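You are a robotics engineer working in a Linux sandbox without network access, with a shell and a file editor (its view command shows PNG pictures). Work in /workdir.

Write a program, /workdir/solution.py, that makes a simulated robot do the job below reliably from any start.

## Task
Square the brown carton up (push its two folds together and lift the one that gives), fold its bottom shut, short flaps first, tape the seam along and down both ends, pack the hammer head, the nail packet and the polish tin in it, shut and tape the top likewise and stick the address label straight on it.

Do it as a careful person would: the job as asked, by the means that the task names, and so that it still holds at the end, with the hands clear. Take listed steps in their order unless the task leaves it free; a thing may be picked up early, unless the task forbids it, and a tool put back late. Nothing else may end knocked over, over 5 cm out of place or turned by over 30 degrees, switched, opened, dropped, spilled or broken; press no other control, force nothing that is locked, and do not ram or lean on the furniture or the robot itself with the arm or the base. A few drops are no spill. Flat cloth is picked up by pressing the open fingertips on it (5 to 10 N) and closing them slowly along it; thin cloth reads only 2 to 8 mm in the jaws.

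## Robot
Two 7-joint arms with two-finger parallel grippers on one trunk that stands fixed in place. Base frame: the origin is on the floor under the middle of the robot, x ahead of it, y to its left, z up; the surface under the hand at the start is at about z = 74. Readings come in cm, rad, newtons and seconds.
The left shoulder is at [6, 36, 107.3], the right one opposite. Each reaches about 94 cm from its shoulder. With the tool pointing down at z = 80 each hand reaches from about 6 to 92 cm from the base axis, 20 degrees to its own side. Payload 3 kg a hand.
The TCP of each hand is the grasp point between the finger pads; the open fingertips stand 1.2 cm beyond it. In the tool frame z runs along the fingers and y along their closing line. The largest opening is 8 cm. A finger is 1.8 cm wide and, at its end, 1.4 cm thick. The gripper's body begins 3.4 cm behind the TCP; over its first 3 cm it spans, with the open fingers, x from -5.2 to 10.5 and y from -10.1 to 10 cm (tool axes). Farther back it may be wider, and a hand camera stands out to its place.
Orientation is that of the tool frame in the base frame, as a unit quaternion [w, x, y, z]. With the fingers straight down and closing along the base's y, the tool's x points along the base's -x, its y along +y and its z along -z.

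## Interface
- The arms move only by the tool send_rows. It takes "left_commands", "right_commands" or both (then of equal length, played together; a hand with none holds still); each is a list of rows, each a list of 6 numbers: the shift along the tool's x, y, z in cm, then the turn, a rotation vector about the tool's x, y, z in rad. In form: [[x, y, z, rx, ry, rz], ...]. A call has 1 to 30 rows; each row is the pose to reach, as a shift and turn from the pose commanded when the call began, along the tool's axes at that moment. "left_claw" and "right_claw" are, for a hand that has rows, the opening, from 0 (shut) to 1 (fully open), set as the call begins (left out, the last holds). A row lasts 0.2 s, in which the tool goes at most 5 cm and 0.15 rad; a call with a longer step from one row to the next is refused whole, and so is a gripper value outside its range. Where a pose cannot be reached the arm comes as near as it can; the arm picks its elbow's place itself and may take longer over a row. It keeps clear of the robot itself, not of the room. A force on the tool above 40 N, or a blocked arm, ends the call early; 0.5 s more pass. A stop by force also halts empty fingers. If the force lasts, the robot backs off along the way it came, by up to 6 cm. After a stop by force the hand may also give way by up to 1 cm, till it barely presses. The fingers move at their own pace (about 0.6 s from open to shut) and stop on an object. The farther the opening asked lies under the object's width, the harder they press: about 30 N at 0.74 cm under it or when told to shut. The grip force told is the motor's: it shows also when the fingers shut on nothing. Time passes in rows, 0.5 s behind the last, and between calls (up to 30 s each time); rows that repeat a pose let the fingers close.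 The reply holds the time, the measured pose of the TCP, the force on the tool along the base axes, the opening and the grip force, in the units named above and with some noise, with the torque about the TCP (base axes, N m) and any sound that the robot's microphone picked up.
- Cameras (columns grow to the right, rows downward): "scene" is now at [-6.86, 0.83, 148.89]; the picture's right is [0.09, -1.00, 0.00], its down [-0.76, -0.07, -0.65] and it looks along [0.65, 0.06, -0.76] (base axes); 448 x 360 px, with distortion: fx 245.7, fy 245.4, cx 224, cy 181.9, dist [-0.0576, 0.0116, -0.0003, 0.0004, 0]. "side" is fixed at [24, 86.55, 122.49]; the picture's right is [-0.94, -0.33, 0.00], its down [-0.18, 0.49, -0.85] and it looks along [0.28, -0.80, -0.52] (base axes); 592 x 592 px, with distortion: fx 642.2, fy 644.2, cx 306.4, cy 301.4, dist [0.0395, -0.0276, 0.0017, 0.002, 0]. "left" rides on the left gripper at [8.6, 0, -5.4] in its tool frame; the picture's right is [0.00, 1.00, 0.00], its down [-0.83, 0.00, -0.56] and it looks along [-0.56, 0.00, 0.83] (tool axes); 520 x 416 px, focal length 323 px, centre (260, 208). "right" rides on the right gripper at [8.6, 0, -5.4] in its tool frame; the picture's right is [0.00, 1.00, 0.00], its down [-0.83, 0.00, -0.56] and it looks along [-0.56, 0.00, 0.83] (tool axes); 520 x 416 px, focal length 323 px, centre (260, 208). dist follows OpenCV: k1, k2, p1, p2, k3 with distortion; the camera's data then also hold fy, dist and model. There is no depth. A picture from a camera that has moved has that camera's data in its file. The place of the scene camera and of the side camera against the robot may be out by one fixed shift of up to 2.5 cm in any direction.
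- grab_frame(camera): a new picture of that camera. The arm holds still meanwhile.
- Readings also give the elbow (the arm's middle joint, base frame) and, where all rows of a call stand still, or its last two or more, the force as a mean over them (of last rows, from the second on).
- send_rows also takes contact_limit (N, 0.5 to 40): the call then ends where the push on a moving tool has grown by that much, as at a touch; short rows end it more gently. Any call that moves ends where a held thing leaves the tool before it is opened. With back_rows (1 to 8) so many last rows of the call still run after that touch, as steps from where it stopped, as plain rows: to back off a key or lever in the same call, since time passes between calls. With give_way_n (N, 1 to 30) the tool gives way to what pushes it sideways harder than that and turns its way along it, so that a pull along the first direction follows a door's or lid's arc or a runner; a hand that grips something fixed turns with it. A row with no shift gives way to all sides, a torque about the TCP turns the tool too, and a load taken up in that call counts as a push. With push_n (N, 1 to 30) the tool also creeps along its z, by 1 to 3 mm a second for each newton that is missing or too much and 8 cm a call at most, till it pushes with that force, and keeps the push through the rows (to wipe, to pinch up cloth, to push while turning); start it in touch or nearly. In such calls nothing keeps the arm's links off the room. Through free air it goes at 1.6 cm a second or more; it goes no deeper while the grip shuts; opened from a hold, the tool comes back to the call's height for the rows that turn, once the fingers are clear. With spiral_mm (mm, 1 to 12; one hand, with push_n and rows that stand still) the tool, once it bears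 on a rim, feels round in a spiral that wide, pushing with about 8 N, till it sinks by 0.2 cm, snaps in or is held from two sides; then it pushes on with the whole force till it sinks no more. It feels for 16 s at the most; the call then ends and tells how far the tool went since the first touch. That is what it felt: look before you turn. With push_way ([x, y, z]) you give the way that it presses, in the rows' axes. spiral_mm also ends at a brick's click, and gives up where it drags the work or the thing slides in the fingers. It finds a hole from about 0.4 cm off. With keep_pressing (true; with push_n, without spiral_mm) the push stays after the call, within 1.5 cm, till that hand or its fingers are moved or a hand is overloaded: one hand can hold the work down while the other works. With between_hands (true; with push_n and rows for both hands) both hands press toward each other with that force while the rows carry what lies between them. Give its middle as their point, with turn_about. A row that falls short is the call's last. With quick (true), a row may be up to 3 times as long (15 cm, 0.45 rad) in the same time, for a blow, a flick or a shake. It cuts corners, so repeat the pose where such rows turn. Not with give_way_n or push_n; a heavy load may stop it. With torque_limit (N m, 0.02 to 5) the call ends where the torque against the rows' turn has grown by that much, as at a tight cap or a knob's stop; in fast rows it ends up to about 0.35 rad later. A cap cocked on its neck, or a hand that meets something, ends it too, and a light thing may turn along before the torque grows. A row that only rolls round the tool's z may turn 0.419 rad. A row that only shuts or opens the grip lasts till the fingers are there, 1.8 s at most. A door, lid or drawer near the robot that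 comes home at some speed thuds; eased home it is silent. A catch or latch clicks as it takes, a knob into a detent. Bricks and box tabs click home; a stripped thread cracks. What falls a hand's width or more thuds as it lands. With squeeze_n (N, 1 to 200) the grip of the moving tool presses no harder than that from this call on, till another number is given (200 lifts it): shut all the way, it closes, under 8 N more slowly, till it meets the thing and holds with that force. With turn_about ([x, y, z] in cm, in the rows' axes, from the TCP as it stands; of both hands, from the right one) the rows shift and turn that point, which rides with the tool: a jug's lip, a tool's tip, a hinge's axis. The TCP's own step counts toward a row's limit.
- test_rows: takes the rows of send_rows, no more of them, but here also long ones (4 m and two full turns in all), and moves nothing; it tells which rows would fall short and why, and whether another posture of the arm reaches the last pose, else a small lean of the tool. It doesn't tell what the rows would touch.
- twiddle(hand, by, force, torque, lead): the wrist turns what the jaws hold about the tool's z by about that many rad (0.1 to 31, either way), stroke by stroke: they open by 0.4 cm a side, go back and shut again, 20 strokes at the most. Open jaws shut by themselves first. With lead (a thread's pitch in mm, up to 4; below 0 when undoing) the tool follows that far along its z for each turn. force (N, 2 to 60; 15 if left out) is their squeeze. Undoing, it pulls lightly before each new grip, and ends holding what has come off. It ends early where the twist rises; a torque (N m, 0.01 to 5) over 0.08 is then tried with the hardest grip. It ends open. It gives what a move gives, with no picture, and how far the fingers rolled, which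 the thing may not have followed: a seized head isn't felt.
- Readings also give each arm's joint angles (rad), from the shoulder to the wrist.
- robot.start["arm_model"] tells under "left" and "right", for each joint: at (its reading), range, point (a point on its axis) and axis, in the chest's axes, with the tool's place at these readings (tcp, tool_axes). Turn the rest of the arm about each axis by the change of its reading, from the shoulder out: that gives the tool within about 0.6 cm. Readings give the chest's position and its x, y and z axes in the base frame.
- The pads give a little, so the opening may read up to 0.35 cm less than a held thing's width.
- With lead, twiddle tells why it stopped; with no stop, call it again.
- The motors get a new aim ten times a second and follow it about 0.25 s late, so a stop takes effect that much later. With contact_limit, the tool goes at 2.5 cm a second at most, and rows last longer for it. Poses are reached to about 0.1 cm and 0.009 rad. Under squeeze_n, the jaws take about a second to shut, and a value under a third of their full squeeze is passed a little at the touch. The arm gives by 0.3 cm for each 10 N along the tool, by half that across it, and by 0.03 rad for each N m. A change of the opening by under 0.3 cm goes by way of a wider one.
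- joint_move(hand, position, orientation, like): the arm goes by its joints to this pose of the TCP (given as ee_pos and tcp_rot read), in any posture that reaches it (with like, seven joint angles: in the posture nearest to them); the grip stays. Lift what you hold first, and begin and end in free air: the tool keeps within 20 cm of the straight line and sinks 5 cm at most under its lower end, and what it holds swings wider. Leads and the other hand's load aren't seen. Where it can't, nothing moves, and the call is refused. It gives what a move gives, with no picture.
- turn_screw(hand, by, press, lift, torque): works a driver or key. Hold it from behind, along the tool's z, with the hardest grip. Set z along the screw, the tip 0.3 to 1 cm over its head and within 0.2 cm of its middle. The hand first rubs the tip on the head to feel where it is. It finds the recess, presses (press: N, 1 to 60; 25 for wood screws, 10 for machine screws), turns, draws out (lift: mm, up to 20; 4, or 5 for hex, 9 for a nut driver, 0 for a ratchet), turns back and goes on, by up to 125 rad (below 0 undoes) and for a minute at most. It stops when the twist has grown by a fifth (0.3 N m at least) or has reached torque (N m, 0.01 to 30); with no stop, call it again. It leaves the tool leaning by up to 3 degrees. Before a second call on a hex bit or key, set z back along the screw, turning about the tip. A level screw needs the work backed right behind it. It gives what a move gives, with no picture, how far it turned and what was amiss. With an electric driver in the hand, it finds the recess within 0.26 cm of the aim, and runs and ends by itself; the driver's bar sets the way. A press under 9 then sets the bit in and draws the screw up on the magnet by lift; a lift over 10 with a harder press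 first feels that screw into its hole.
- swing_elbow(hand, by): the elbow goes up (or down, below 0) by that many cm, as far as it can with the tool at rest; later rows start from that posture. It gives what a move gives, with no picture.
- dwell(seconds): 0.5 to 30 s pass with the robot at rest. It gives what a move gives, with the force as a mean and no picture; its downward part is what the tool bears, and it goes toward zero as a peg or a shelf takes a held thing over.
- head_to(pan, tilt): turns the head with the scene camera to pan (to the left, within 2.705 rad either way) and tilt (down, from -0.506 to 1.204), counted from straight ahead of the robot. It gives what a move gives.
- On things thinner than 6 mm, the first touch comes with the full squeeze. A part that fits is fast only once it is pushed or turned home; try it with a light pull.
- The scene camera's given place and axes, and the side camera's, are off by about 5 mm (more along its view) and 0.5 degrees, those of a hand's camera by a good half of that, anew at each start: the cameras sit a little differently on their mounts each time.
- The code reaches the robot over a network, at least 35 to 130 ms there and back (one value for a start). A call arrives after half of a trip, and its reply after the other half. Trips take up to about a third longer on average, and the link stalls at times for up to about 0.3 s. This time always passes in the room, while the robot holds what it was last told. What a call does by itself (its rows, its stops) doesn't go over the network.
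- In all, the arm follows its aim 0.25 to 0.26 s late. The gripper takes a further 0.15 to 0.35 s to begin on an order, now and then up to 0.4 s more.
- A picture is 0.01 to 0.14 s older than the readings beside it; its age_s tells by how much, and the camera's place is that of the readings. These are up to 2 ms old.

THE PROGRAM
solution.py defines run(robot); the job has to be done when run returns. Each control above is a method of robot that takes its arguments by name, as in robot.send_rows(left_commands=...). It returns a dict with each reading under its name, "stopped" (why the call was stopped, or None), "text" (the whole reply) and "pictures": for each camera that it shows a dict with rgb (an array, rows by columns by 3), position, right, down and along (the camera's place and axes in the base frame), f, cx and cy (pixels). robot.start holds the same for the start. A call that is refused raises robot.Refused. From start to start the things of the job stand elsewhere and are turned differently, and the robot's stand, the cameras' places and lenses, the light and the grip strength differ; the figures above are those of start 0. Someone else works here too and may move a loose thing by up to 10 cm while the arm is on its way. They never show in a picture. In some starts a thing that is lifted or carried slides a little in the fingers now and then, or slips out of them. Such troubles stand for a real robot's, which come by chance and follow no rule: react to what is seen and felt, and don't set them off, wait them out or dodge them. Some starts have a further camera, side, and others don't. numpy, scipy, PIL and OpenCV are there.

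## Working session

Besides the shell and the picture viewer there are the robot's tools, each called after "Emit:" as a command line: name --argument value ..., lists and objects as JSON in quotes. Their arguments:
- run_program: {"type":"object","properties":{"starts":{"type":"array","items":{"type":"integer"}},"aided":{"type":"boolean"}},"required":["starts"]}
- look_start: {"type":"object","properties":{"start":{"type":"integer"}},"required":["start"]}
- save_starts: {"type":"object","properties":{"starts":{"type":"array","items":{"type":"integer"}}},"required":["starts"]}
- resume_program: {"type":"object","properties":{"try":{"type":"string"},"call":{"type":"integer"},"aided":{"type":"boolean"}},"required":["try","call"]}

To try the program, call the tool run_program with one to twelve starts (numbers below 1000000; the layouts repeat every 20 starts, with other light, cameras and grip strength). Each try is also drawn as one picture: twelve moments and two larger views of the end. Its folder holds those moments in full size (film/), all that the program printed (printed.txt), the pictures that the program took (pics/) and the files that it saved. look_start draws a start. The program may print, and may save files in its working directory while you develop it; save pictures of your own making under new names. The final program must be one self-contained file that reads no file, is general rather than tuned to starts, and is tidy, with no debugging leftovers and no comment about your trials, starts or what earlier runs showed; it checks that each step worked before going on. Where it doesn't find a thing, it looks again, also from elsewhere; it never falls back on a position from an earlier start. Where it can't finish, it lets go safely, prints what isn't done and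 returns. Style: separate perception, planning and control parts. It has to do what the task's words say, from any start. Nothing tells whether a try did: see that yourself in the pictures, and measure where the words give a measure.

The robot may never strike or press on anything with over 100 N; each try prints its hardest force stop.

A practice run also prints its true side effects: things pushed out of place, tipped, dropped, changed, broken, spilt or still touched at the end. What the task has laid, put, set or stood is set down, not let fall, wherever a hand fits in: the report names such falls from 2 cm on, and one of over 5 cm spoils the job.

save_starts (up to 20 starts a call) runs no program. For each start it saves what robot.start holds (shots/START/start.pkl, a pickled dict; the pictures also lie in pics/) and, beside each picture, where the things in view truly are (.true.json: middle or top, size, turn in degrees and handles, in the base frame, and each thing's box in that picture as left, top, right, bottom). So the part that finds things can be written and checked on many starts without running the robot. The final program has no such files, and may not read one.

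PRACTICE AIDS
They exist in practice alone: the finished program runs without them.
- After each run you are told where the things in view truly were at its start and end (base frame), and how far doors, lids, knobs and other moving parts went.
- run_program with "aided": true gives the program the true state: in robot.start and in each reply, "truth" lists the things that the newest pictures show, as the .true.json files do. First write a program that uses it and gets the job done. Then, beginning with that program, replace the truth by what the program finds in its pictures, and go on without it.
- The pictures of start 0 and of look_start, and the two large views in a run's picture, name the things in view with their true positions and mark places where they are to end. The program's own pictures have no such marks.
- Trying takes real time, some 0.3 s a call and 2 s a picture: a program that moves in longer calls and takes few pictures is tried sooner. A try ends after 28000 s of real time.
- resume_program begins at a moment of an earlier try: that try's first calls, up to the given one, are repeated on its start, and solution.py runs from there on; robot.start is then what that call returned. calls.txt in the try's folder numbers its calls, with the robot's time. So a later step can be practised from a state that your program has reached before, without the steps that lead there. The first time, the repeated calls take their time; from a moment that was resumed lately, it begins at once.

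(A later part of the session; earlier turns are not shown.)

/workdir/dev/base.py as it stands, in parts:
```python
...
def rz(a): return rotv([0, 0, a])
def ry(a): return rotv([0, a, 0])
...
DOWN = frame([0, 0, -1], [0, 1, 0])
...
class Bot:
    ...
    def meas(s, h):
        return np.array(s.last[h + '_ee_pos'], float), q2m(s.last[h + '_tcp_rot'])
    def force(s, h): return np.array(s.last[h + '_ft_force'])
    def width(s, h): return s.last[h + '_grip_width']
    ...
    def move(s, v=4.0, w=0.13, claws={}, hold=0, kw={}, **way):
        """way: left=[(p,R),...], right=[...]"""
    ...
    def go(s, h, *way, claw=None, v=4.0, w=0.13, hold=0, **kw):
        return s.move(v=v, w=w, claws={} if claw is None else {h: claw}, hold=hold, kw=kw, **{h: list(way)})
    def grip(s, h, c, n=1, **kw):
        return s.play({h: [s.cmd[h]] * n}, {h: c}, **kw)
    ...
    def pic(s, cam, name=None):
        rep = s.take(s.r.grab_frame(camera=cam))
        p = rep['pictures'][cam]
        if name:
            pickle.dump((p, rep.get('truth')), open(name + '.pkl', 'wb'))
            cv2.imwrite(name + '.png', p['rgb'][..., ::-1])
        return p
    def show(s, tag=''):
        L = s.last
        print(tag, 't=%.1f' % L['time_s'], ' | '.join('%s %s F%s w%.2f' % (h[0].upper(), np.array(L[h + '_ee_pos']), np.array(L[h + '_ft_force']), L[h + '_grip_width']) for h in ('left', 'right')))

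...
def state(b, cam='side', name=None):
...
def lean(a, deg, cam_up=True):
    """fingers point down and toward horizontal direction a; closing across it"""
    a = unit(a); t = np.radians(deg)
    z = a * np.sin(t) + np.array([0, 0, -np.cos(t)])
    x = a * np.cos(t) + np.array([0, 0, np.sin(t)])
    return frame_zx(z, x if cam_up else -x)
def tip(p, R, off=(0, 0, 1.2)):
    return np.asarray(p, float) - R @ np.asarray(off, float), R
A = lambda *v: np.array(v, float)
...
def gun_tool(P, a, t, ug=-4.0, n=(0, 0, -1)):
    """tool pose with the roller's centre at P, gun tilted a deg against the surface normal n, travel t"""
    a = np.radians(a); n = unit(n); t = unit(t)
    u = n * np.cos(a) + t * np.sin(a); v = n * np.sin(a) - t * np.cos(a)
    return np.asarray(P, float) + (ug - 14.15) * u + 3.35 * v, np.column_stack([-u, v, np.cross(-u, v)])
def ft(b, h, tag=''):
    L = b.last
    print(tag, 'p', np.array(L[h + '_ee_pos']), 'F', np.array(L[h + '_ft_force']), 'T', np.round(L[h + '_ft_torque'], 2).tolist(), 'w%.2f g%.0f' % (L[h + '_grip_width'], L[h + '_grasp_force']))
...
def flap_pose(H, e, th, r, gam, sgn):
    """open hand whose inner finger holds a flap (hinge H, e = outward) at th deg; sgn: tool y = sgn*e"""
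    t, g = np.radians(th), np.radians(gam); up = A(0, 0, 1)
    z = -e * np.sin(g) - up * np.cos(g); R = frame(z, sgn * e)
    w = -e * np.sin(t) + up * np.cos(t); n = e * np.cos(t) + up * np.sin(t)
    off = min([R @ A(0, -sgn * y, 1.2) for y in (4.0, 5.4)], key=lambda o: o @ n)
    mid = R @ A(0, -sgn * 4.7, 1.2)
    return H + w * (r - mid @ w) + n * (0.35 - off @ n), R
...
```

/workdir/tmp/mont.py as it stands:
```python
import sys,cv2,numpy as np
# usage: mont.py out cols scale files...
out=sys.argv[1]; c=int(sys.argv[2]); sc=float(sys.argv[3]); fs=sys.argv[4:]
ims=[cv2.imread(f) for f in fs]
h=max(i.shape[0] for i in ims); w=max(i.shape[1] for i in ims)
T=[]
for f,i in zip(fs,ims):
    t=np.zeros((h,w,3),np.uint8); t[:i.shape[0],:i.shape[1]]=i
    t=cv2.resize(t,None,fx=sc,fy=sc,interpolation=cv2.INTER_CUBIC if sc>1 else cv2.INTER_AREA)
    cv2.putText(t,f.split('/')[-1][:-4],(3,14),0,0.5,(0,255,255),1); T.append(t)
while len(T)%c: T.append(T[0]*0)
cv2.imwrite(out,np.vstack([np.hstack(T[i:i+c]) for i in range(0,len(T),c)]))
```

Emit:
resume_program --try "027_start0" --call 117 --aided true

```text
start 0: the program ran to its end; ended at 284 s after 19 calls; force stops 0; side effects: order gun is still touched; picture: runs/029_start0/film.png
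truly, at the start (base frame, cm): brown carton middle [51.0, 19.0, 74.2], turned -90.0 degrees; hammer head middle [41.1, 45.2, 75.5], turned -103.0 degrees; brown carton inside top [47.0, 19.0, 81.3], turned -90.0 degrees; nail packet middle [50.7, 35.5, 75.4], turned -49.0 degrees; polish tin middle [45.3, -30.5, 75.6], turned -61.0 degrees; address label middle [61.3, 43.0, 81.5], turned -90.0 degrees; brown carton back top flap middle [59.1, 5.0, 75.1], turned to 0.0 degrees (shut 90.0, open 0.0); brown carton back wall middle [51.0, 5.0, 75.1], turned to 178.0 degrees (shut 90.0, open 0.0); red tape gun middle [57.4, -16.6, 76.9], turned 10.0 degrees; brown carton back bottom flap middle [42.9, 5.0, 75.1], turned to 0.0 degrees (shut 90.0, open 0.0); brown carton front top flap middle [59.1, 19.0, 74.2], turned to 0.0 degrees (shut 90.0, open 0.0); brown carton left top flap middle [58.7, 22.0, 74.8], turned to 0.0 degrees (shut 90.0, open 0.0); brown carton left wall middle [51.0, 22.0, 74.8], turned to 2.0 degrees (shut 90.0, open 0.0); brown carton left bottom flap middle [43.3, 22.0, 74.8], turned to 0.0 degrees (shut 90.0, open 0.0); brown carton front bottom flap middle [42.9, 19.0, 74.2], turned to 0.0 degrees (shut 90.0, open 0.0); label feeder middle [65.1, 43.0, 77.7], turned -90.0 degrees
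truly, at the end (base frame, cm): brown carton middle [52.0, 0.8, 85.6], turned 1.0 degrees; hammer head middle [41.1, 45.2, 75.5], turned -103.0 degrees; brown carton inside top [52.0, 8.0, 89.6], turned 1.0 degrees; nail packet middle [50.7, 35.7, 75.4], turned -48.0 degrees; polish tin middle [45.3, -30.5, 75.6], turned -61.0 degrees; address label middle [61.3, 43.0, 81.5], turned -90.0 degrees; red tape gun middle [29.3, -8.2, 99.8], turned 0.0 degrees; brown carton right bottom flap middle [58.9, 8.2, 89.5], turned to 94.7 degrees (shut 90.0, open 0.0); brown carton right wall middle [62.5, 8.1, 85.6], turned to 87.3 degrees (shut 90.0, open 0.0); brown carton back bottom flap middle [52.5, 11.6, 90.2], turned to 90.4 degrees (shut 90.0, open 0.0); brown carton front bottom flap middle [52.0, 4.4, 90.2], turned to 90.4 degrees (shut 90.0, open 0.0); brown carton right top flap middle [62.5, 8.1, 77.9], turned to 0.0 degrees (shut 90.0, open 0.0); brown carton back wall middle [52.5, 15.1, 85.6], turned to 92.7 degrees (shut 90.0, open 0.0); brown carton left bottom flap middle [45.6, 7.7, 89.4], turned to 96.0 degrees (shut 90.0, open 0.0); brown carton back top flap middle [52.5, 15.1, 77.5], turned to 1.0 degrees (shut 90.0, open 0.0); brown carton left wall middle [42.1, 7.9, 85.6], turned to 87.3 degrees (shut 90.0, open 0.0)
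truly, parts that move: brown carton back top flap turns from 90 (shut) to 0 (open) degrees: 0 at the start, 0 to 1 on the way, 1 at the end; brown carton back wall turns from 90 (shut) to 0 (open) degrees: 178 at the start, 92.7 to 178 on the way, 92.7 at the end; brown carton back bottom flap turns from 90 (shut) to 0 (open) degrees: 0 at the start, 0 to 90.5 on the way, 90.4 at the end; brown carton front top flap turns from 90 (shut) to 0 (open) degrees: 0 at the start, 0 to 1.2 on the way, 1.2 at the end; brown carton left top flap turns from 90 (shut) to 0 (open) degrees: 0 at the start, 0 to 0 on the way, 0 at the end; brown carton left wall turns from 90 (shut) to 0 (open) degrees: 2 at the start, 2 to 87.3 on the way, 87.3 at the end; brown carton left bottom flap turns from 90 (shut) to 0 (open) degrees: 0 at the start, 0 to 96.1 on the way, 96 at the end; brown carton front bottom flap turns from 90 (shut) to 0 (open) degrees: 0 at the start, 0 to 90.4 on the way, 90.4 at the end
c0 p [ 31.3   7.8 106.6] F [-1.2  0.5  3.5] T [-0.12, -0.4, -0.02] w2.19 g30
c30 p [ 28.3   7.9 104.4] F [-1.6 -0.4 -3.2] T [-0.06, 0.32, -0.02] w2.19 g30
c60 p [ 25.4   7.9 100.8] F [ 0.6 -0.7 -4.6] T [0.0, 0.24, -0.02] w2.19 g30
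c90 p [23.4  7.9 96.8] F [-2.6  0.4 -1. ] T [-0.04, -0.13, -0.04] w2.19 g30
   note: ['heard: rip']
88.5 p [23.3  7.9 95. ] F [-5.6 -0.5 -3.9] T [0.02, 0.52, -0.04] w2.19 g30
 t=250.5 L [52.1 13.6 91.8] F[ 1.   0.6 15.7] w4.77 | R [23.3  7.9 95. ] F[-5.6 -0.5 -3.9] w2.19
   note: ['heard: rip']
86.5 p [23.3  7.9 93. ] F [-4.3 -0.1 -4. ] T [0.01, 0.55, 0.01] w2.19 g30
 t=252.3 L [52.1 13.6 91.8] F[ 1.9 -0.2 15.2] w4.77 | R [23.3  7.9 93. ] F[-4.3 -0.1 -4. ] w2.19
84.5 p [23.4  7.9 91. ] F [-5.   0.7 -3.5] T [0.04, 0.53, 0.0] w2.19 g30
 t=254.2 L [52.1 13.6 91.8] F[ 1.7 -0.2 15.7] w4.77 | R [23.4  7.9 91. ] F[-5.   0.7 -3.5] w2.19
-55 p [27.8  8.  97.8] F [-0.3  0.3 -4.1] T [0.01, 0.26, -0.04] w2.22 g30
-45 p [30.3  7.9 99.8] F [-0.2 -0.3 -3.2] T [0.02, 0.37, -0.03] w2.22 g31
   note: ['heard: snap']
-41 p [ 31.4   7.9 100.5] F [-0.5 -0.3 -4. ] T [0.02, 0.32, 0.01] w2.22 g30
off p [ 26.    7.9 100.6] F [ 0.3  0.1 -3.9] T [0.03, 0.21, -0.03] w2.22 g30
   note: ['right hand out of reach, approached as far as the arm can: row 9 (row 9: joint 2 at its end (1 is at the shoul']
   off by right 1.86 0.007 [ 25.3  -8.1 101.8] [ 25.3 -10.  101.9] [-0.6 -0.1 -3.4] ['right hand out of reach, approached as far as the arm can: row 9 (row 9: joint 2 at its end (1 is at the shoulder); short by 1.9 cm and 0.0 rad)']
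off p [ 25.3  -8.1 101.8] F [-0.6 -0.1 -3.4] T [-0.01, 0.25, -0.01] w2.22 g30
[a2] Bb=90 Bt=1 Bw=93 Lb=96 Lt=0 Rt=0 lw=87
   off by left 0.72 0.014 [69.   8.  99.3] [ 69.   8. 100.] [ 0.6 -0.4  0.1] []
```

```bash
cd /workdir/tmp; R=../runs/029_start0; python3 mont.py m.png 3 1.0 $R/a2.png $R/a4.png $R/a5.png
```

```text
(no output)
```

View /workdir/tmp/m.png

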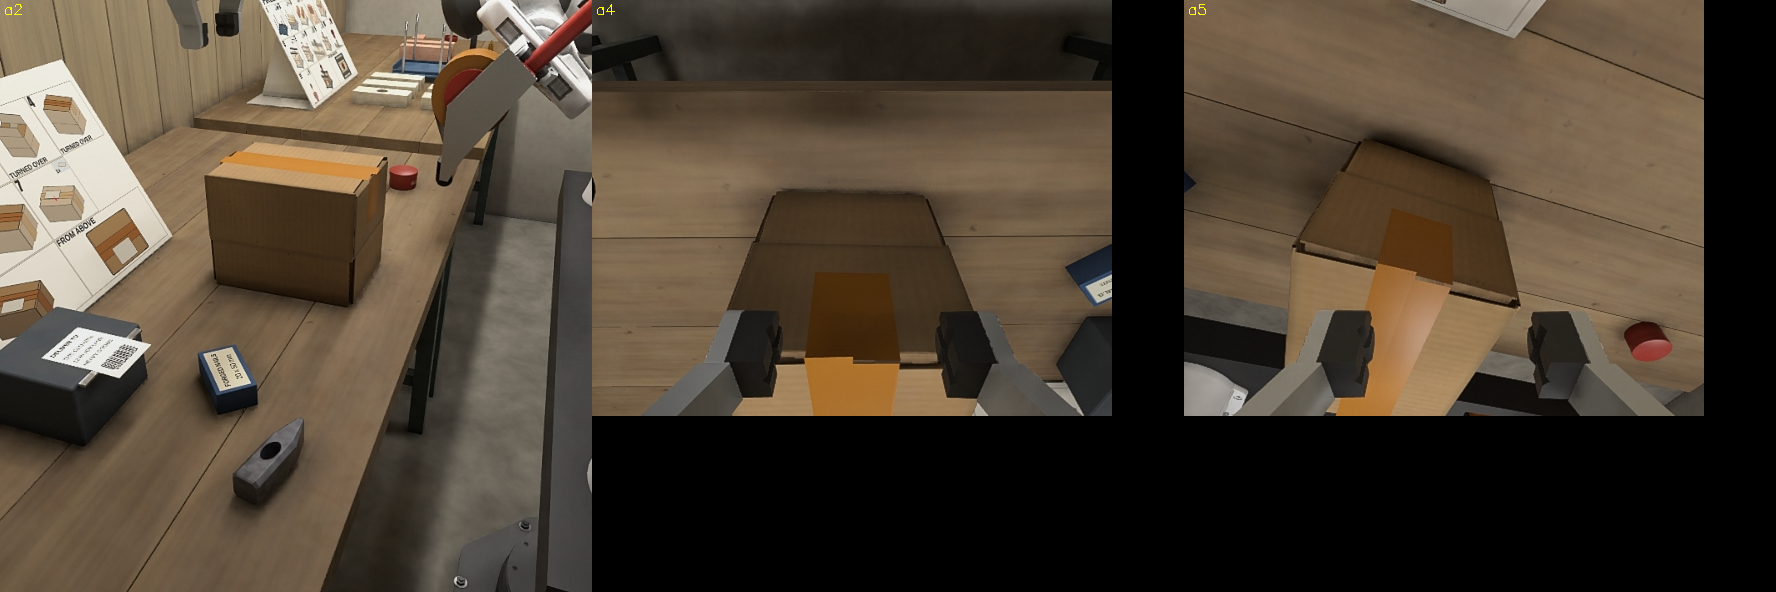

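```bash
cd /workdir; tail -12 runs/029_start0/calls.txt
cat >> dev/base.py <<'E'
def half_turn(b, C, C1, half=7.35, op=0.7, pre=0.25, l0=65):
    def poses(mid, t, gap):
        Q = ry(np.pi * t); deg = l0 + (180 - 2 * l0) * t; o = {}
        e = -0.9 if deg < 90 else 0.9
        for h, sg in (('left', 1), ('right', -1)):
            o[h] = tip(mid + Q @ A(0, sg * (half + gap), -1.1 - e), Q @ lean([0, -sg, 0], deg, False), (e, 0, 1.2))
        return o
    up = lambda P, dz: {h: (p + [0, 0, dz], R) for h, (p, R) in P.items()}
    seq = lambda *Ps: {h: [P[h] for P in Ps] for h in Ps[0]}
    b.move(claws=dict(left=op, right=op), **seq(up(poses(C, 0, 5), 10), poses(C, 0, 3), poses(C, 0, 1)))
    b.move(v=0.3, hold=3, **seq(poses(C, 0, -pre))); b.show('grip')
    H = A(*C[:2], 91.5); H1 = A(*C1[:2], 89)
    b.move(v=1.5, w=0.1, hold=2, **seq(*[poses(H + (H1 - H) * t ** 3, t, -pre) for t in np.linspace(0, 1, 17)])); b.show('turned'); print(np.array(b.last['left_joint angles']), np.array(b.last['right_joint angles']))
    b.move(v=1.5, hold=1, **seq(poses(C1 + [0, 0, 1], 1, -pre)))
    b.move(v=0.4, hold=2, **seq(poses(C1, 1, -pre))); b.show('down')
    b.move(v=0.5, **seq(poses(C1, 1, 1), poses(C1, 1, 3)))
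    b.move(**seq(up(poses(C1, 1, 5), 14)))
E
cat > dev/e21.py <<'E'
def run(robot):
    b = Bot(robot); C = A(52.2, 8.0, 85.6); T = [-1, 0, 0]
    b.go('left', (b.cmd['left'][0] + [0, 2, 3], None), (b.cmd['left'][0] + [0, 6, 5], None))
    Rg = rz(np.radians(10)); p = A(57.4, -16.6, 76.9) + Rg @ [-4, -1.7, 0]; R = Rg @ DOWN
    b.go('right', gun_tool([37, 0, 90], -35, T), gun_tool([48, -14, 90], -35, T), (p + [0, 0, 18], R), (p + [0, 0, 2], R), hold=2); ft(b, 'right', 'above')
    b.go('right', (p + [0, 0, -1], R), v=0.3, contact_limit=4); ft(b, 'right', 'down'); b.grip('right', 0.6, 3); b.go('right', (p + [0, 0, 18], R))
    half_turn(b, C, A(52, 8, 78.85))
    th = state(b, name='a0'); b.pic('scene', 'a1')
E
cat dev/base.py dev/e21.py > solution.py
```

```text
125 258.4 s send_rows
126 260.8 s send_rows
127 262.4 s send_rows
128 265.7 s send_rows
129 270.7 s send_rows
130 274.7 s send_rows
131 274.8 s grab_frame
132 275.1 s grab_frame
133 277.5 s send_rows
134 277.6 s grab_frame
135 284.1 s send_rows
136 284.3 s grab_frame
```

Emit:
resume_program --try "029_start0" --call 128 --aided true

```text
start 0: the program ran to its end; ended at 305 s after 15 calls; force stops 0; side effects: none; picture: runs/030_start0/film.png
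truly, at the start (base frame, cm): brown carton middle [51.0, 19.0, 74.2], turned -90.0 degrees; hammer head middle [41.1, 45.2, 75.5], turned -103.0 degrees; brown carton inside top [47.0, 19.0, 81.3], turned -90.0 degrees; nail packet middle [50.7, 35.5, 75.4], turned -49.0 degrees; polish tin middle [45.3, -30.5, 75.6], turned -61.0 degrees; address label middle [61.3, 43.0, 81.5], turned -90.0 degrees; brown carton back top flap middle [59.1, 5.0, 75.1], turned to 0.0 degrees (shut 90.0, open 0.0); brown carton back wall middle [51.0, 5.0, 75.1], turned to 178.0 degrees (shut 90.0, open 0.0); red tape gun middle [57.4, -16.6, 76.9], turned 10.0 degrees; brown carton back bottom flap middle [42.9, 5.0, 75.1], turned to 0.0 degrees (shut 90.0, open 0.0); brown carton front top flap middle [59.1, 19.0, 74.2], turned to 0.0 degrees (shut 90.0, open 0.0); brown carton left top flap middle [58.7, 22.0, 74.8], turned to 0.0 degrees (shut 90.0, open 0.0); brown carton left wall middle [51.0, 22.0, 74.8], turned to 2.0 degrees (shut 90.0, open 0.0); brown carton left bottom flap middle [43.3, 22.0, 74.8], turned to 0.0 degrees (shut 90.0, open 0.0); brown carton front bottom flap middle [42.9, 19.0, 74.2], turned to 0.0 degrees (shut 90.0, open 0.0); label feeder middle [65.1, 43.0, 77.7], turned -90.0 degrees
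truly, at the end (base frame, cm): brown carton middle [52.0, 0.8, 78.7], turned -180.0 degrees; hammer head middle [41.1, 45.2, 75.5], turned -103.0 degrees; nail packet middle [50.7, 35.7, 75.4], turned -48.0 degrees; polish tin middle [45.3, -30.5, 75.6], turned -61.0 degrees; address label middle [61.3, 43.0, 81.5], turned -90.0 degrees; brown carton back top flap middle [51.3, 15.1, 86.9], turned to 1.1 degrees (shut 90.0, open 0.0); brown carton front top flap middle [52.0, 0.8, 86.9], turned to 0.6 degrees (shut 90.0, open 0.0); brown carton back wall middle [51.3, 15.2, 78.7], turned to 92.7 degrees (shut 90.0, open 0.0); brown carton left top flap middle [61.9, 8.0, 86.5], turned to 0.0 degrees (shut 90.0, open 0.0); brown carton right top flap middle [41.5, 8.0, 86.5], turned to 0.0 degrees (shut 90.0, open 0.0); red tape gun middle [57.6, -16.6, 76.9], turned 10.0 degrees; brown carton back bottom flap middle [51.3, 11.6, 74.2], turned to 90.3 degrees (shut 90.0, open 0.0); brown carton left wall middle [61.9, 8.0, 78.7], turned to 87.3 degrees (shut 90.0, open 0.0); brown carton right wall middle [41.5, 8.0, 78.7], turned to 87.3 degrees (shut 90.0, open 0.0); brown carton left bottom flap middle [58.3, 7.8, 74.8], turned to 93.5 degrees (shut 90.0, open 0.0); brown carton right bottom flap middle [45.0, 8.1, 74.7], turned to 92.1 degrees (shut 90.0, open 0.0)
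truly, parts that move: brown carton back top flap turns from 90 (shut) to 0 (open) degrees: 0 at the start, 0 to 1.3 on the way, 1.1 at the end; brown carton back wall turns from 90 (shut) to 0 (open) degrees: 178 at the start, 92.7 to 178 on the way, 92.7 at the end; brown carton back bottom flap turns from 90 (shut) to 0 (open) degrees: 0 at the start, 0 to 90.5 on the way, 90.3 at the end; brown carton front top flap turns from 90 (shut) to 0 (open) degrees: 0 at the start, 0 to 0.6 on the way, 0.6 at the end; brown carton left top flap turns from 90 (shut) to 0 (open) degrees: 0 at the start, 0 to 0 on the way, 0 at the end; brown carton left wall turns from 90 (shut) to 0 (open) degrees: 2 at the start, 2 to 87.3 on the way, 87.3 at the end; brown carton left bottom flap turns from 90 (shut) to 0 (open) degrees: 0 at the start, 0 to 96.1 on the way, 93.5 at the end; brown carton front bottom flap turns from 90 (shut) to 0 (open) degrees: 0 at the start, 0 to 0 on the way, 0 at the end
   note: ['heard: snap']
above p [ 53.7 -19.   78.9] F [-0.4 -0.3 -3.5] T [-0.14, 0.25, -0.01] w2.20 g30
   note: ['stopped in row 9 (right hand): the force on the tool changed by as much as was asked; the commanded pose now l']
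down p [ 53.8 -19.   76.9] F [-0.5  0.2 -2.4] T [-0.04, -0.01, 0.01] w2.20 g30
grip t=285.4 L [52.2 16.9 84.6] F[1.4 5.9 0. ] w5.58 | R [52.2 -0.8 85.1] F[-1.1 -5.4 -0.5] w5.63
turned t=297.6 L [51.9 16.8 90.2] F[ 0.4  6.1 -1. ] w5.60 | R [52.1 -0.9 90.7] F[ 0.  -6.  -0.4] w5.60
[-1.2  0.8  1.3  2.5  0.8  0.5  0.8] [-0.5  0.6  1.   2.3  1.4  0.5  0.6]
down t=301.4 L [51.9 16.8 80.1] F[-0.3  6.1  4. ] w5.59 | R [52.  -0.9 80.6] F[ 1.7 -6.   0.8] w5.59
[a0] Bb=90 Bt=1 Bw=93 Lb=94 Lt=0 Rt=0 lw=87
```

View /workdir/runs/030_start0/a0.png

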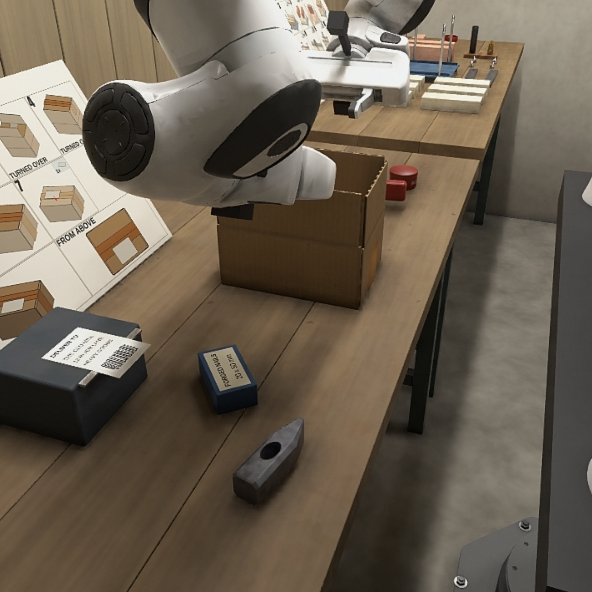

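```bash
cd /workdir; tail -3 runs/030_start0/calls.txt
cat >> dev/base.py <<'E'
def out_pose(H, e, th, r, R):
    """fingertips on the inner face of a flap at th deg"""
    t = np.radians(th); up = A(0, 0, 1)
    w = -e * np.sin(t) + up * np.cos(t); n = -(e * np.cos(t) + up * np.sin(t))
    off = min([R @ A(x, 0, 1.2) for x in (0.9, -0.9)], key=lambda o: o @ n); m = R @ A(0, 0, 1.2)
    return H + w * (r - m @ w) - n * (off @ n), R
E
cat > dev/e22.py <<'E'
def run(robot):
    b = Bot(robot); C = A(51.7, 8.0, 0); ey = A(0, 1, 0); ex = A(1, 0, 0)
    S = {'left': (C + A(0, 7, 83.4), ey, lean(-ey, 25, False)), 'right': (C + A(0, -7, 83.4), -ey, lean(ey, 25, False))}
    def go(*keys, **k):
        return b.move(v=1, hold=2, **k, **{h: [out_pose(H, e, t, r, R) for t, r in keys] for h, (H, e, R) in S.items()})
    b.move(**{h: [(C + A(0, 0, 104) + 20 * e, DOWN), (C + A(0, 0, 100) + 14 * e, R), out_pose(H, e, 8, 9, R)] for h, (H, e, R) in S.items()}, claws=dict(left=0.5, right=0.5))
    go((10, 6), (-10, 5.5), (-30, 5), (-45, 4.5)); b.show(45); state(b, 'scene')
    for t in (60, 75, 90, 105, 120, 135, 150):
        go((-t, 4.2)); b.show(t); state(b, 'scene')
        if np.linalg.norm(b.force('left')) > 9: break
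    go(*[(-a, 4.5) for a in range(t, -1, -15)], (10, 9)); state(b, name='a0')
E
cat dev/base.py dev/e22.py > solution.py
```

```text
141 304.9 s send_rows
142 305.1 s grab_frame
143 305.3 s grab_frame
```

Emit:
resume_program --try "030_start0" --call 143 --aided true

```text
start 0: the program ran to its end; ended at 332 s after 20 calls; force stops 0; side effects: none; picture: runs/031_start0/film.png
truly, at the start (base frame, cm): brown carton middle [51.0, 19.0, 74.2], turned -90.0 degrees; hammer head middle [41.1, 45.2, 75.5], turned -103.0 degrees; brown carton inside top [47.0, 19.0, 81.3], turned -90.0 degrees; nail packet middle [50.7, 35.5, 75.4], turned -49.0 degrees; polish tin middle [45.3, -30.5, 75.6], turned -61.0 degrees; address label middle [61.3, 43.0, 81.5], turned -90.0 degrees; brown carton back top flap middle [59.1, 5.0, 75.1], turned to 0.0 degrees (shut 90.0, open 0.0); brown carton back wall middle [51.0, 5.0, 75.1], turned to 178.0 degrees (shut 90.0, open 0.0); red tape gun middle [57.4, -16.6, 76.9], turned 10.0 degrees; brown carton back bottom flap middle [42.9, 5.0, 75.1], turned to 0.0 degrees (shut 90.0, open 0.0); brown carton front top flap middle [59.1, 19.0, 74.2], turned to 0.0 degrees (shut 90.0, open 0.0); brown carton left top flap middle [58.7, 22.0, 74.8], turned to 0.0 degrees (shut 90.0, open 0.0); brown carton left wall middle [51.0, 22.0, 74.8], turned to 2.0 degrees (shut 90.0, open 0.0); brown carton left bottom flap middle [43.3, 22.0, 74.8], turned to 0.0 degrees (shut 90.0, open 0.0); brown carton front bottom flap middle [42.9, 19.0, 74.2], turned to 0.0 degrees (shut 90.0, open 0.0); label feeder middle [65.1, 43.0, 77.7], turned -90.0 degrees
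truly, at the end (base frame, cm): brown carton middle [51.9, 0.8, 78.7], turned 180.0 degrees; hammer head middle [41.1, 45.2, 75.5], turned -103.0 degrees; brown carton inside top [52.0, 7.9, 74.8], turned 180.0 degrees; nail packet middle [50.7, 35.7, 75.4], turned -48.0 degrees; polish tin middle [45.3, -30.5, 75.6], turned -61.0 degrees; address label middle [61.3, 43.0, 81.5], turned -90.0 degrees; brown carton front top flap middle [51.9, -2.7, 83.9], turned to -80.3 degrees (shut 90.0, open 0.0); brown carton back top flap middle [51.3, 18.6, 83.9], turned to -80.7 degrees (shut 90.0, open 0.0); brown carton left top flap middle [61.8, 7.9, 86.5], turned to 0.0 degrees (shut 90.0, open 0.0); brown carton right top flap middle [41.4, 8.0, 86.5], turned to 0.0 degrees (shut 90.0, open 0.0); brown carton back wall middle [51.3, 15.1, 78.7], turned to 92.7 degrees (shut 90.0, open 0.0); brown carton left wall middle [61.8, 7.9, 78.7], turned to 87.3 degrees (shut 90.0, open 0.0); brown carton right wall middle [41.4, 8.0, 78.7], turned to 87.3 degrees (shut 90.0, open 0.0); brown carton back bottom flap middle [51.3, 11.6, 74.2], turned to 90.2 degrees (shut 90.0, open 0.0); brown carton front bottom flap middle [51.9, 4.3, 74.2], turned to 90.3 degrees (shut 90.0, open 0.0); brown carton left bottom flap middle [58.3, 7.8, 74.8], turned to 93.5 degrees (shut 90.0, open 0.0)
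truly, parts that move: brown carton back top flap turns from 90 (shut) to 0 (open) degrees: 0 at the start, -150.8 to 1.8 on the way, -80.7 at the end; brown carton back wall turns from 90 (shut) to 0 (open) degrees: 178 at the start, 92.7 to 178 on the way, 92.7 at the end; brown carton back bottom flap turns from 90 (shut) to 0 (open) degrees: 0 at the start, 0 to 90.4 on the way, 90.2 at the end; brown carton front top flap turns from 90 (shut) to 0 (open) degrees: 0 at the start, -149.8 to 0.4 on the way, -80.3 at the end; brown carton left top flap turns from 90 (shut) to 0 (open) degrees: 0 at the start, 0 to 0 on the way, 0 at the end; brown carton left wall turns from 90 (shut) to 0 (open) degrees: 2 at the start, 2 to 87.3 on the way, 87.3 at the end; brown carton left bottom flap turns from 90 (shut) to 0 (open) degrees: 0 at the start, 0 to 93.5 on the way, 93.5 at the end; brown carton front bottom flap turns from 90 (shut) to 0 (open) degrees: 0 at the start, 0 to 90.4 on the way, 90.3 at the end
45 t=315.5 L [51.6 17.9 88.6] F[ 1.5 -4.2  6.1] w3.99 | R [51.8 -1.9 88.6] F[-0.8  4.5  5.2] w3.97
[None] Bb=90 Bt=-41 Bw=93 Ft=-40 Lb=94 Lt=0 Rt=0 lw=87 rw=87 | carton [52.0, 0.8, 78.7] y180.0 t90
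60 t=317.1 L [51.6 18.6 87.5] F[ 0.  -2.1  5.5] w3.99 | R [51.8 -2.7 87.5] F[-0.2  1.6  6.3] w4.02
[None] Bb=90 Bt=-56 Bw=93 Ft=-56 Lb=94 Lt=0 Rt=0 lw=87 rw=87
75 t=318.7 L [51.7 19.2 86.4] F[ 0.4 -2.1  5.2] w3.99 | R [51.8 -3.3 86.4] F[-0.9  2.2  4.8] w3.98
[None] Bb=90 Bt=-72 Bw=93 Ft=-71 Lb=94 Lt=0 Rt=0 lw=87 rw=87
90 t=320.2 L [51.7 19.6 85. ] F[-0.2 -3.4  4.5] w3.99 | R [51.8 -3.6 85.1] F[-0.8  3.   4.9] w3.98
[None] Bb=90 Bt=-89 Bw=93 Ft=-88 Lb=94 Lt=0 Rt=0 lw=87 rw=87 | carton [52.0, 0.8, 78.7] y180.0 t90
105 t=321.8 L [51.7 19.5 83.7] F[ 0.2 -1.4  6. ] w3.99 | R [51.8 -3.6 83.9] F[1.5 2.8 4.6] w3.98
[None] Bb=90 Bt=-105 Bw=93 Ft=-103 Lb=94 Lt=0 Rt=0 lw=87 rw=87 | carton [52.0, 0.8, 78.7] y180.0 t90
120 t=323.4 L [51.7 19.1 82.7] F[-0.7  1.6  7. ] w3.99 | R [51.8 -3.3 82.8] F[-0.6 -2.8  7.5] w3.98
[None] Bb=90 Bt=-119 Bw=93 Ft=-117 Lb=94 Lt=0 Rt=0 lw=87 rw=87 | carton [52.0, 0.8, 78.7] y180.0 t90
135 t=324.8 L [51.6 18.7 82. ] F[-1.   1.8  8. ] w3.99 | R [51.8 -2.8 82.1] F[-2.5 -2.5  6.7] w3.98
[None] Bb=90 Bt=-135 Bw=93 Ft=-133 Lb=94 Lt=0 Rt=0 lw=87 rw=87 | carton [52.0, 0.8, 78.7] y180.0 t90
150 t=326.2 L [51.6 18.1 81.4] F[1.  3.9 5.6] w3.99 | R [51.8 -2.3 81.4] F[ 0.4 -4.1  5.5] w3.98
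[None] Bb=90 Bt=-151 Bw=93 Ft=-150 Lb=94 Lt=0 Rt=0 lw=87 rw=87 | carton [52.0, 0.8, 78.7] y180.0 t90
[a0] Bb=90 Bt=-81 Bw=93 Ft=-80 Lb=94 Lt=0 Rt=0 lw=87 rw=87 | carton [51.9, 0.8, 78.7] y180.0 t90
```

```bash
cd /workdir; tail -1 runs/031_start0/calls.txt
cat > dev/e23.py <<'E'
def run(robot):
    b = Bot(robot); C = A(51.7, 8.0, 0); ey = A(0, 1, 0); ex = A(1, 0, 0)
    b.move(left=[([45, 35, 100], rz(-1.0) @ DOWN)], right=[([48, -20, 102], DOWN)])
    for p, yaw, top, op, put in (([41.1, 45.2], -103, 77, 0.6, (2.5, 3.4)), ([50.7, 35.7], -48, 76.8, 0.8, (3, -2.6))):
        R = rz(np.radians(yaw)) @ DOWN; z = top - 1.6 + 1.2
        b.go('left', ([*p, 98], R), ([*p, z + 3], R), claw=op); b.go('left', ([*p, z], R), v=1, hold=1); b.grip('left', 0, 4)
        q = C + A(*put, 0)
        b.go('left', ([*p, 98], R), (q + [0, 0, 98], DOWN), (q + [0, 0, 83], DOWN), hold=3); ft(b, 'left', 'over')
        b.go('left', (q + [0, 0, 78], DOWN), v=0.4, contact_limit=4); ft(b, 'left', 'down')
        b.grip('left', b.width('left') / 8 + 0.1, 4); print(b.last['text'][-200:]); b.go('left', (q + [0, 0, 100], DOWN)); b.pic('left', 'p%d' % top)
    b.go('left', ([50, 30, 102], DOWN)); state(b, name='a0')
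E
cat dev/base.py dev/e23.py > solution.py
```

```text
163 332.3 s grab_frame
```

Emit:
resume_program --try "031_start0" --call 163 --aided true

```text
start 0: the program ran to its end; ended at 372 s after 19 calls; force stops 0; side effects: none; picture: runs/032_start0/film.png
truly, at the start (base frame, cm): brown carton middle [51.0, 19.0, 74.2], turned -90.0 degrees; hammer head middle [41.1, 45.2, 75.5], turned -103.0 degrees; brown carton inside top [47.0, 19.0, 81.3], turned -90.0 degrees; nail packet middle [50.7, 35.5, 75.4], turned -49.0 degrees; polish tin middle [45.3, -30.5, 75.6], turned -61.0 degrees; address label middle [61.3, 43.0, 81.5], turned -90.0 degrees; brown carton back top flap middle [59.1, 5.0, 75.1], turned to 0.0 degrees (shut 90.0, open 0.0); brown carton back wall middle [51.0, 5.0, 75.1], turned to 178.0 degrees (shut 90.0, open 0.0); red tape gun middle [57.4, -16.6, 76.9], turned 10.0 degrees; brown carton back bottom flap middle [42.9, 5.0, 75.1], turned to 0.0 degrees (shut 90.0, open 0.0); brown carton front top flap middle [59.1, 19.0, 74.2], turned to 0.0 degrees (shut 90.0, open 0.0); brown carton left top flap middle [58.7, 22.0, 74.8], turned to 0.0 degrees (shut 90.0, open 0.0); brown carton left wall middle [51.0, 22.0, 74.8], turned to 2.0 degrees (shut 90.0, open 0.0); brown carton left bottom flap middle [43.3, 22.0, 74.8], turned to 0.0 degrees (shut 90.0, open 0.0); brown carton front bottom flap middle [42.9, 19.0, 74.2], turned to 0.0 degrees (shut 90.0, open 0.0); label feeder middle [65.1, 43.0, 77.7], turned -90.0 degrees
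truly, at the end (base frame, cm): brown carton middle [52.3, 0.9, 78.7], turned -179.0 degrees; hammer head middle [54.1, 10.9, 76.2], turned 1.0 degrees; brown carton inside top [52.3, 8.0, 74.8], turned -179.0 degrees; nail packet middle [54.5, 5.1, 76.1], turned -1.0 degrees; polish tin middle [45.3, -30.5, 75.6], turned -61.0 degrees; address label middle [61.3, 43.0, 81.5], turned -90.0 degrees; brown carton back top flap middle [51.5, 18.7, 83.9], turned to -80.1 degrees (shut 90.0, open 0.0); brown carton front top flap middle [52.4, -2.6, 84.0], turned to -79.4 degrees (shut 90.0, open 0.0); brown carton back wall middle [51.6, 15.2, 78.7], turned to 92.7 degrees (shut 90.0, open 0.0); red tape gun middle [57.6, -16.6, 76.9], turned 10.0 degrees; brown carton right top flap middle [41.8, 7.9, 86.5], turned to 0.0 degrees (shut 90.0, open 0.0); brown carton left top flap middle [62.1, 8.2, 86.5], turned to 0.0 degrees (shut 90.0, open 0.0); label feeder middle [65.1, 43.0, 77.7], turned -90.0 degrees; brown carton right wall middle [41.8, 7.9, 78.7], turned to 87.3 degrees (shut 90.0, open 0.0); brown carton back bottom flap middle [51.6, 11.6, 74.2], turned to 90.1 degrees (shut 90.0, open 0.0); brown carton left wall middle [62.1, 8.2, 78.7], turned to 87.3 degrees (shut 90.0, open 0.0)
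truly, parts that move: brown carton back top flap turns from 90 (shut) to 0 (open) degrees: 0 at the start, -150.8 to 1.3 on the way, -80.1 at the end; brown carton back wall turns from 90 (shut) to 0 (open) degrees: 178 at the start, 92.7 to 178 on the way, 92.7 at the end; brown carton back bottom flap turns from 90 (shut) to 0 (open) degrees: 0 at the start, 0 to 90.3 on the way, 90.1 at the end; brown carton front top flap turns from 90 (shut) to 0 (open) degrees: 0 at the start, -149.8 to 0.4 on the way, -79.4 at the end; brown carton left top flap turns from 90 (shut) to 0 (open) degrees: 0 at the start, 0 to 0 on the way, 0 at the end; brown carton left wall turns from 90 (shut) to 0 (open) degrees: 2 at the start, 2 to 87.3 on the way, 87.3 at the end; brown carton left bottom flap turns from 90 (shut) to 0 (open) degrees: 0 at the start, 0 to 93.5 on the way, 89.8 at the end; brown carton front bottom flap turns from 90 (shut) to 0 (open) degrees: 0 at the start, 0 to 90.4 on the way, 90.2 at the end
over p [54.2 11.5 83. ] F [ 0.7  0.7 -4.9] T [0.01, -0.04, 0.0] w3.00 g30
   note: ['stopped in row 6 (left hand): the force on the tool changed by as much as was asked; the commanded pose now li']
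down p [54.2 11.3 81.6] F [ 0.3 -0.4 -4.7] T [0.05, -0.05, -0.03] w3.00 g30
he tool's z of: [3.84, -2.269]
chest position: [0.01, -0.01, 107.31]
chest axes: [[1.0, 0.0, 0.0], [0.0, 1.0, 0.0], [0.0, 0.0, 1.0]]
head pan, tilt: [0.087, 0.867]
stops so far: 1, the hardest at 40 N
over p [54.7  5.3 84.1] F [-8.5  4.4 30.7] T [-1.1, 0.08, -0.29] w4.46 g30
   note: ['stopped in row 2 (left hand): the force on the tool changed by as much as was asked; the commanded pose now li']
down p [54.9  5.2 84.2] F [-0.2  4.1  6.4] T [-0.26, 0.03, 0.02] w4.46 g30
the tool's z of: [3.84, -2.269]
chest position: [-0.01, 0.01, 107.3]
chest axes: [[1.0, 0.0, 0.0], [0.0, 1.0, 0.0], [0.0, 0.0, 1.0]]
head pan, tilt: [0.087, 0.867]
stops so far: 1, the hardest at 40 N
[a0] Bb=90 Bt=-80 Bw=93 Ft=-79 Lt=0 Rt=0 lw=87 rw=87 | carton [52.3, 0.9, 78.7] y-179.0 t90 | inside [52.3, 8.0, 74.8] y-179.0 tNone
```

```bash
cd /workdir/tmp; R=../runs/032_start0; python3 mont.py m.png 2 1.0 $R/a0.png $R/p76.png
```

```text
(no output)
```

View /workdir/tmp/m.png

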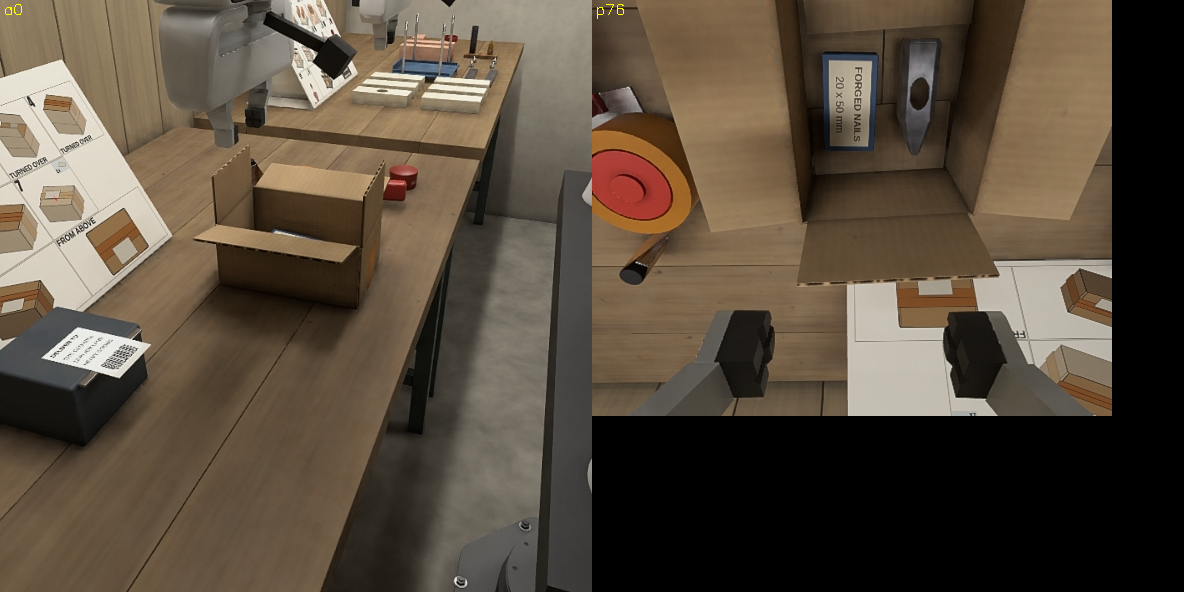

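```bash
cd /workdir; tail -1 runs/032_start0/calls.txt
cat > dev/e24.py <<'E'
def run(robot):
    b = Bot(robot); C = A(51.95, 8.05, 0); ey = A(0, 1, 0); ex = A(1, 0, 0)
    p = [45.3, -30.5]; R = rz(np.pi / 2) @ DOWN; z = 77.2 - 1.6 + 1.2; R2 = rz(np.pi * 0.999) @ DOWN
    b.go('right', ([*p, 98], R), ([*p, z + 3], R), claw=1); b.go('right', ([*p, z], R), v=1, hold=1); b.grip('right', 0, 4)
    q = C + A(-4.5, 0, 0)
    b.go('right', ([*p, 98], R), (q + [0, 0, 98], R2), (q + [0, 0, 88], R2), hold=3); ft(b, 'right', 'over')
    b.go('right', (q + [0, 0, 78], R2), v=0.4, contact_limit=3); ft(b, 'right', 'down')
    b.grip('right', b.width('right') / 8 + 0.08, 4); b.go('right', (q + [0, 0, 102], R2), ([50, -10, 108], rz(np.pi / 2) @ DOWN), claw=0.8)
    b.go('right', ([50, -10, 108], rz(-np.pi / 2) @ DOWN), hold=3)
    b.go('left', ([50, 14, 108], lean(-ey, 56, True)), hold=3); b.pic('left', 'f0'); print(b.meas('right'), b.width('right'))
    b.move(left=[([60, 25, 108], DOWN)], right=[([40, -15, 108], DOWN)])
    S = {'left': (C + A(10, 0, 83.0), ex, -1), 'right': (C + A(-10, 0, 83.0), -ex, 1)}
    def go(*keys, **k):
        return b.move(v=1, hold=2, **k, **{h: [flap_pose(H, e, t, r, 15, sg) for t, r in keys] for h, (H, e, sg) in S.items()})
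    b.move(claws=dict(left=1, right=1), **{h: [(flap_pose(H, e, -25, 5.5, 15, sg)[0] + [0, 0, 8], flap_pose(H, e, -25, 5.5, 15, sg)[1])] for h, (H, e, sg) in S.items()})
    print(np.array(b.last['left_joint angles']), np.array(b.last['right_joint angles']))
    go((-25, 5.5)); go((0, 5), (30, 4.5), (60, 4), (90, 3.3)); b.show(90); state(b, name='a1')
    for t in (110, 125, 135, 145, 155):
        go((t, 3.2)); b.show(t); state(b)
        if max(np.linalg.norm(b.force(h)) for h in S) > 12: break
    robot.dwell(seconds=10)
    go((110, 3), (70, 3), (30, 5)); state(b, name='a2')
E
cat dev/base.py dev/e24.py > solution.py
```

```text
182 372.1 s grab_frame
```

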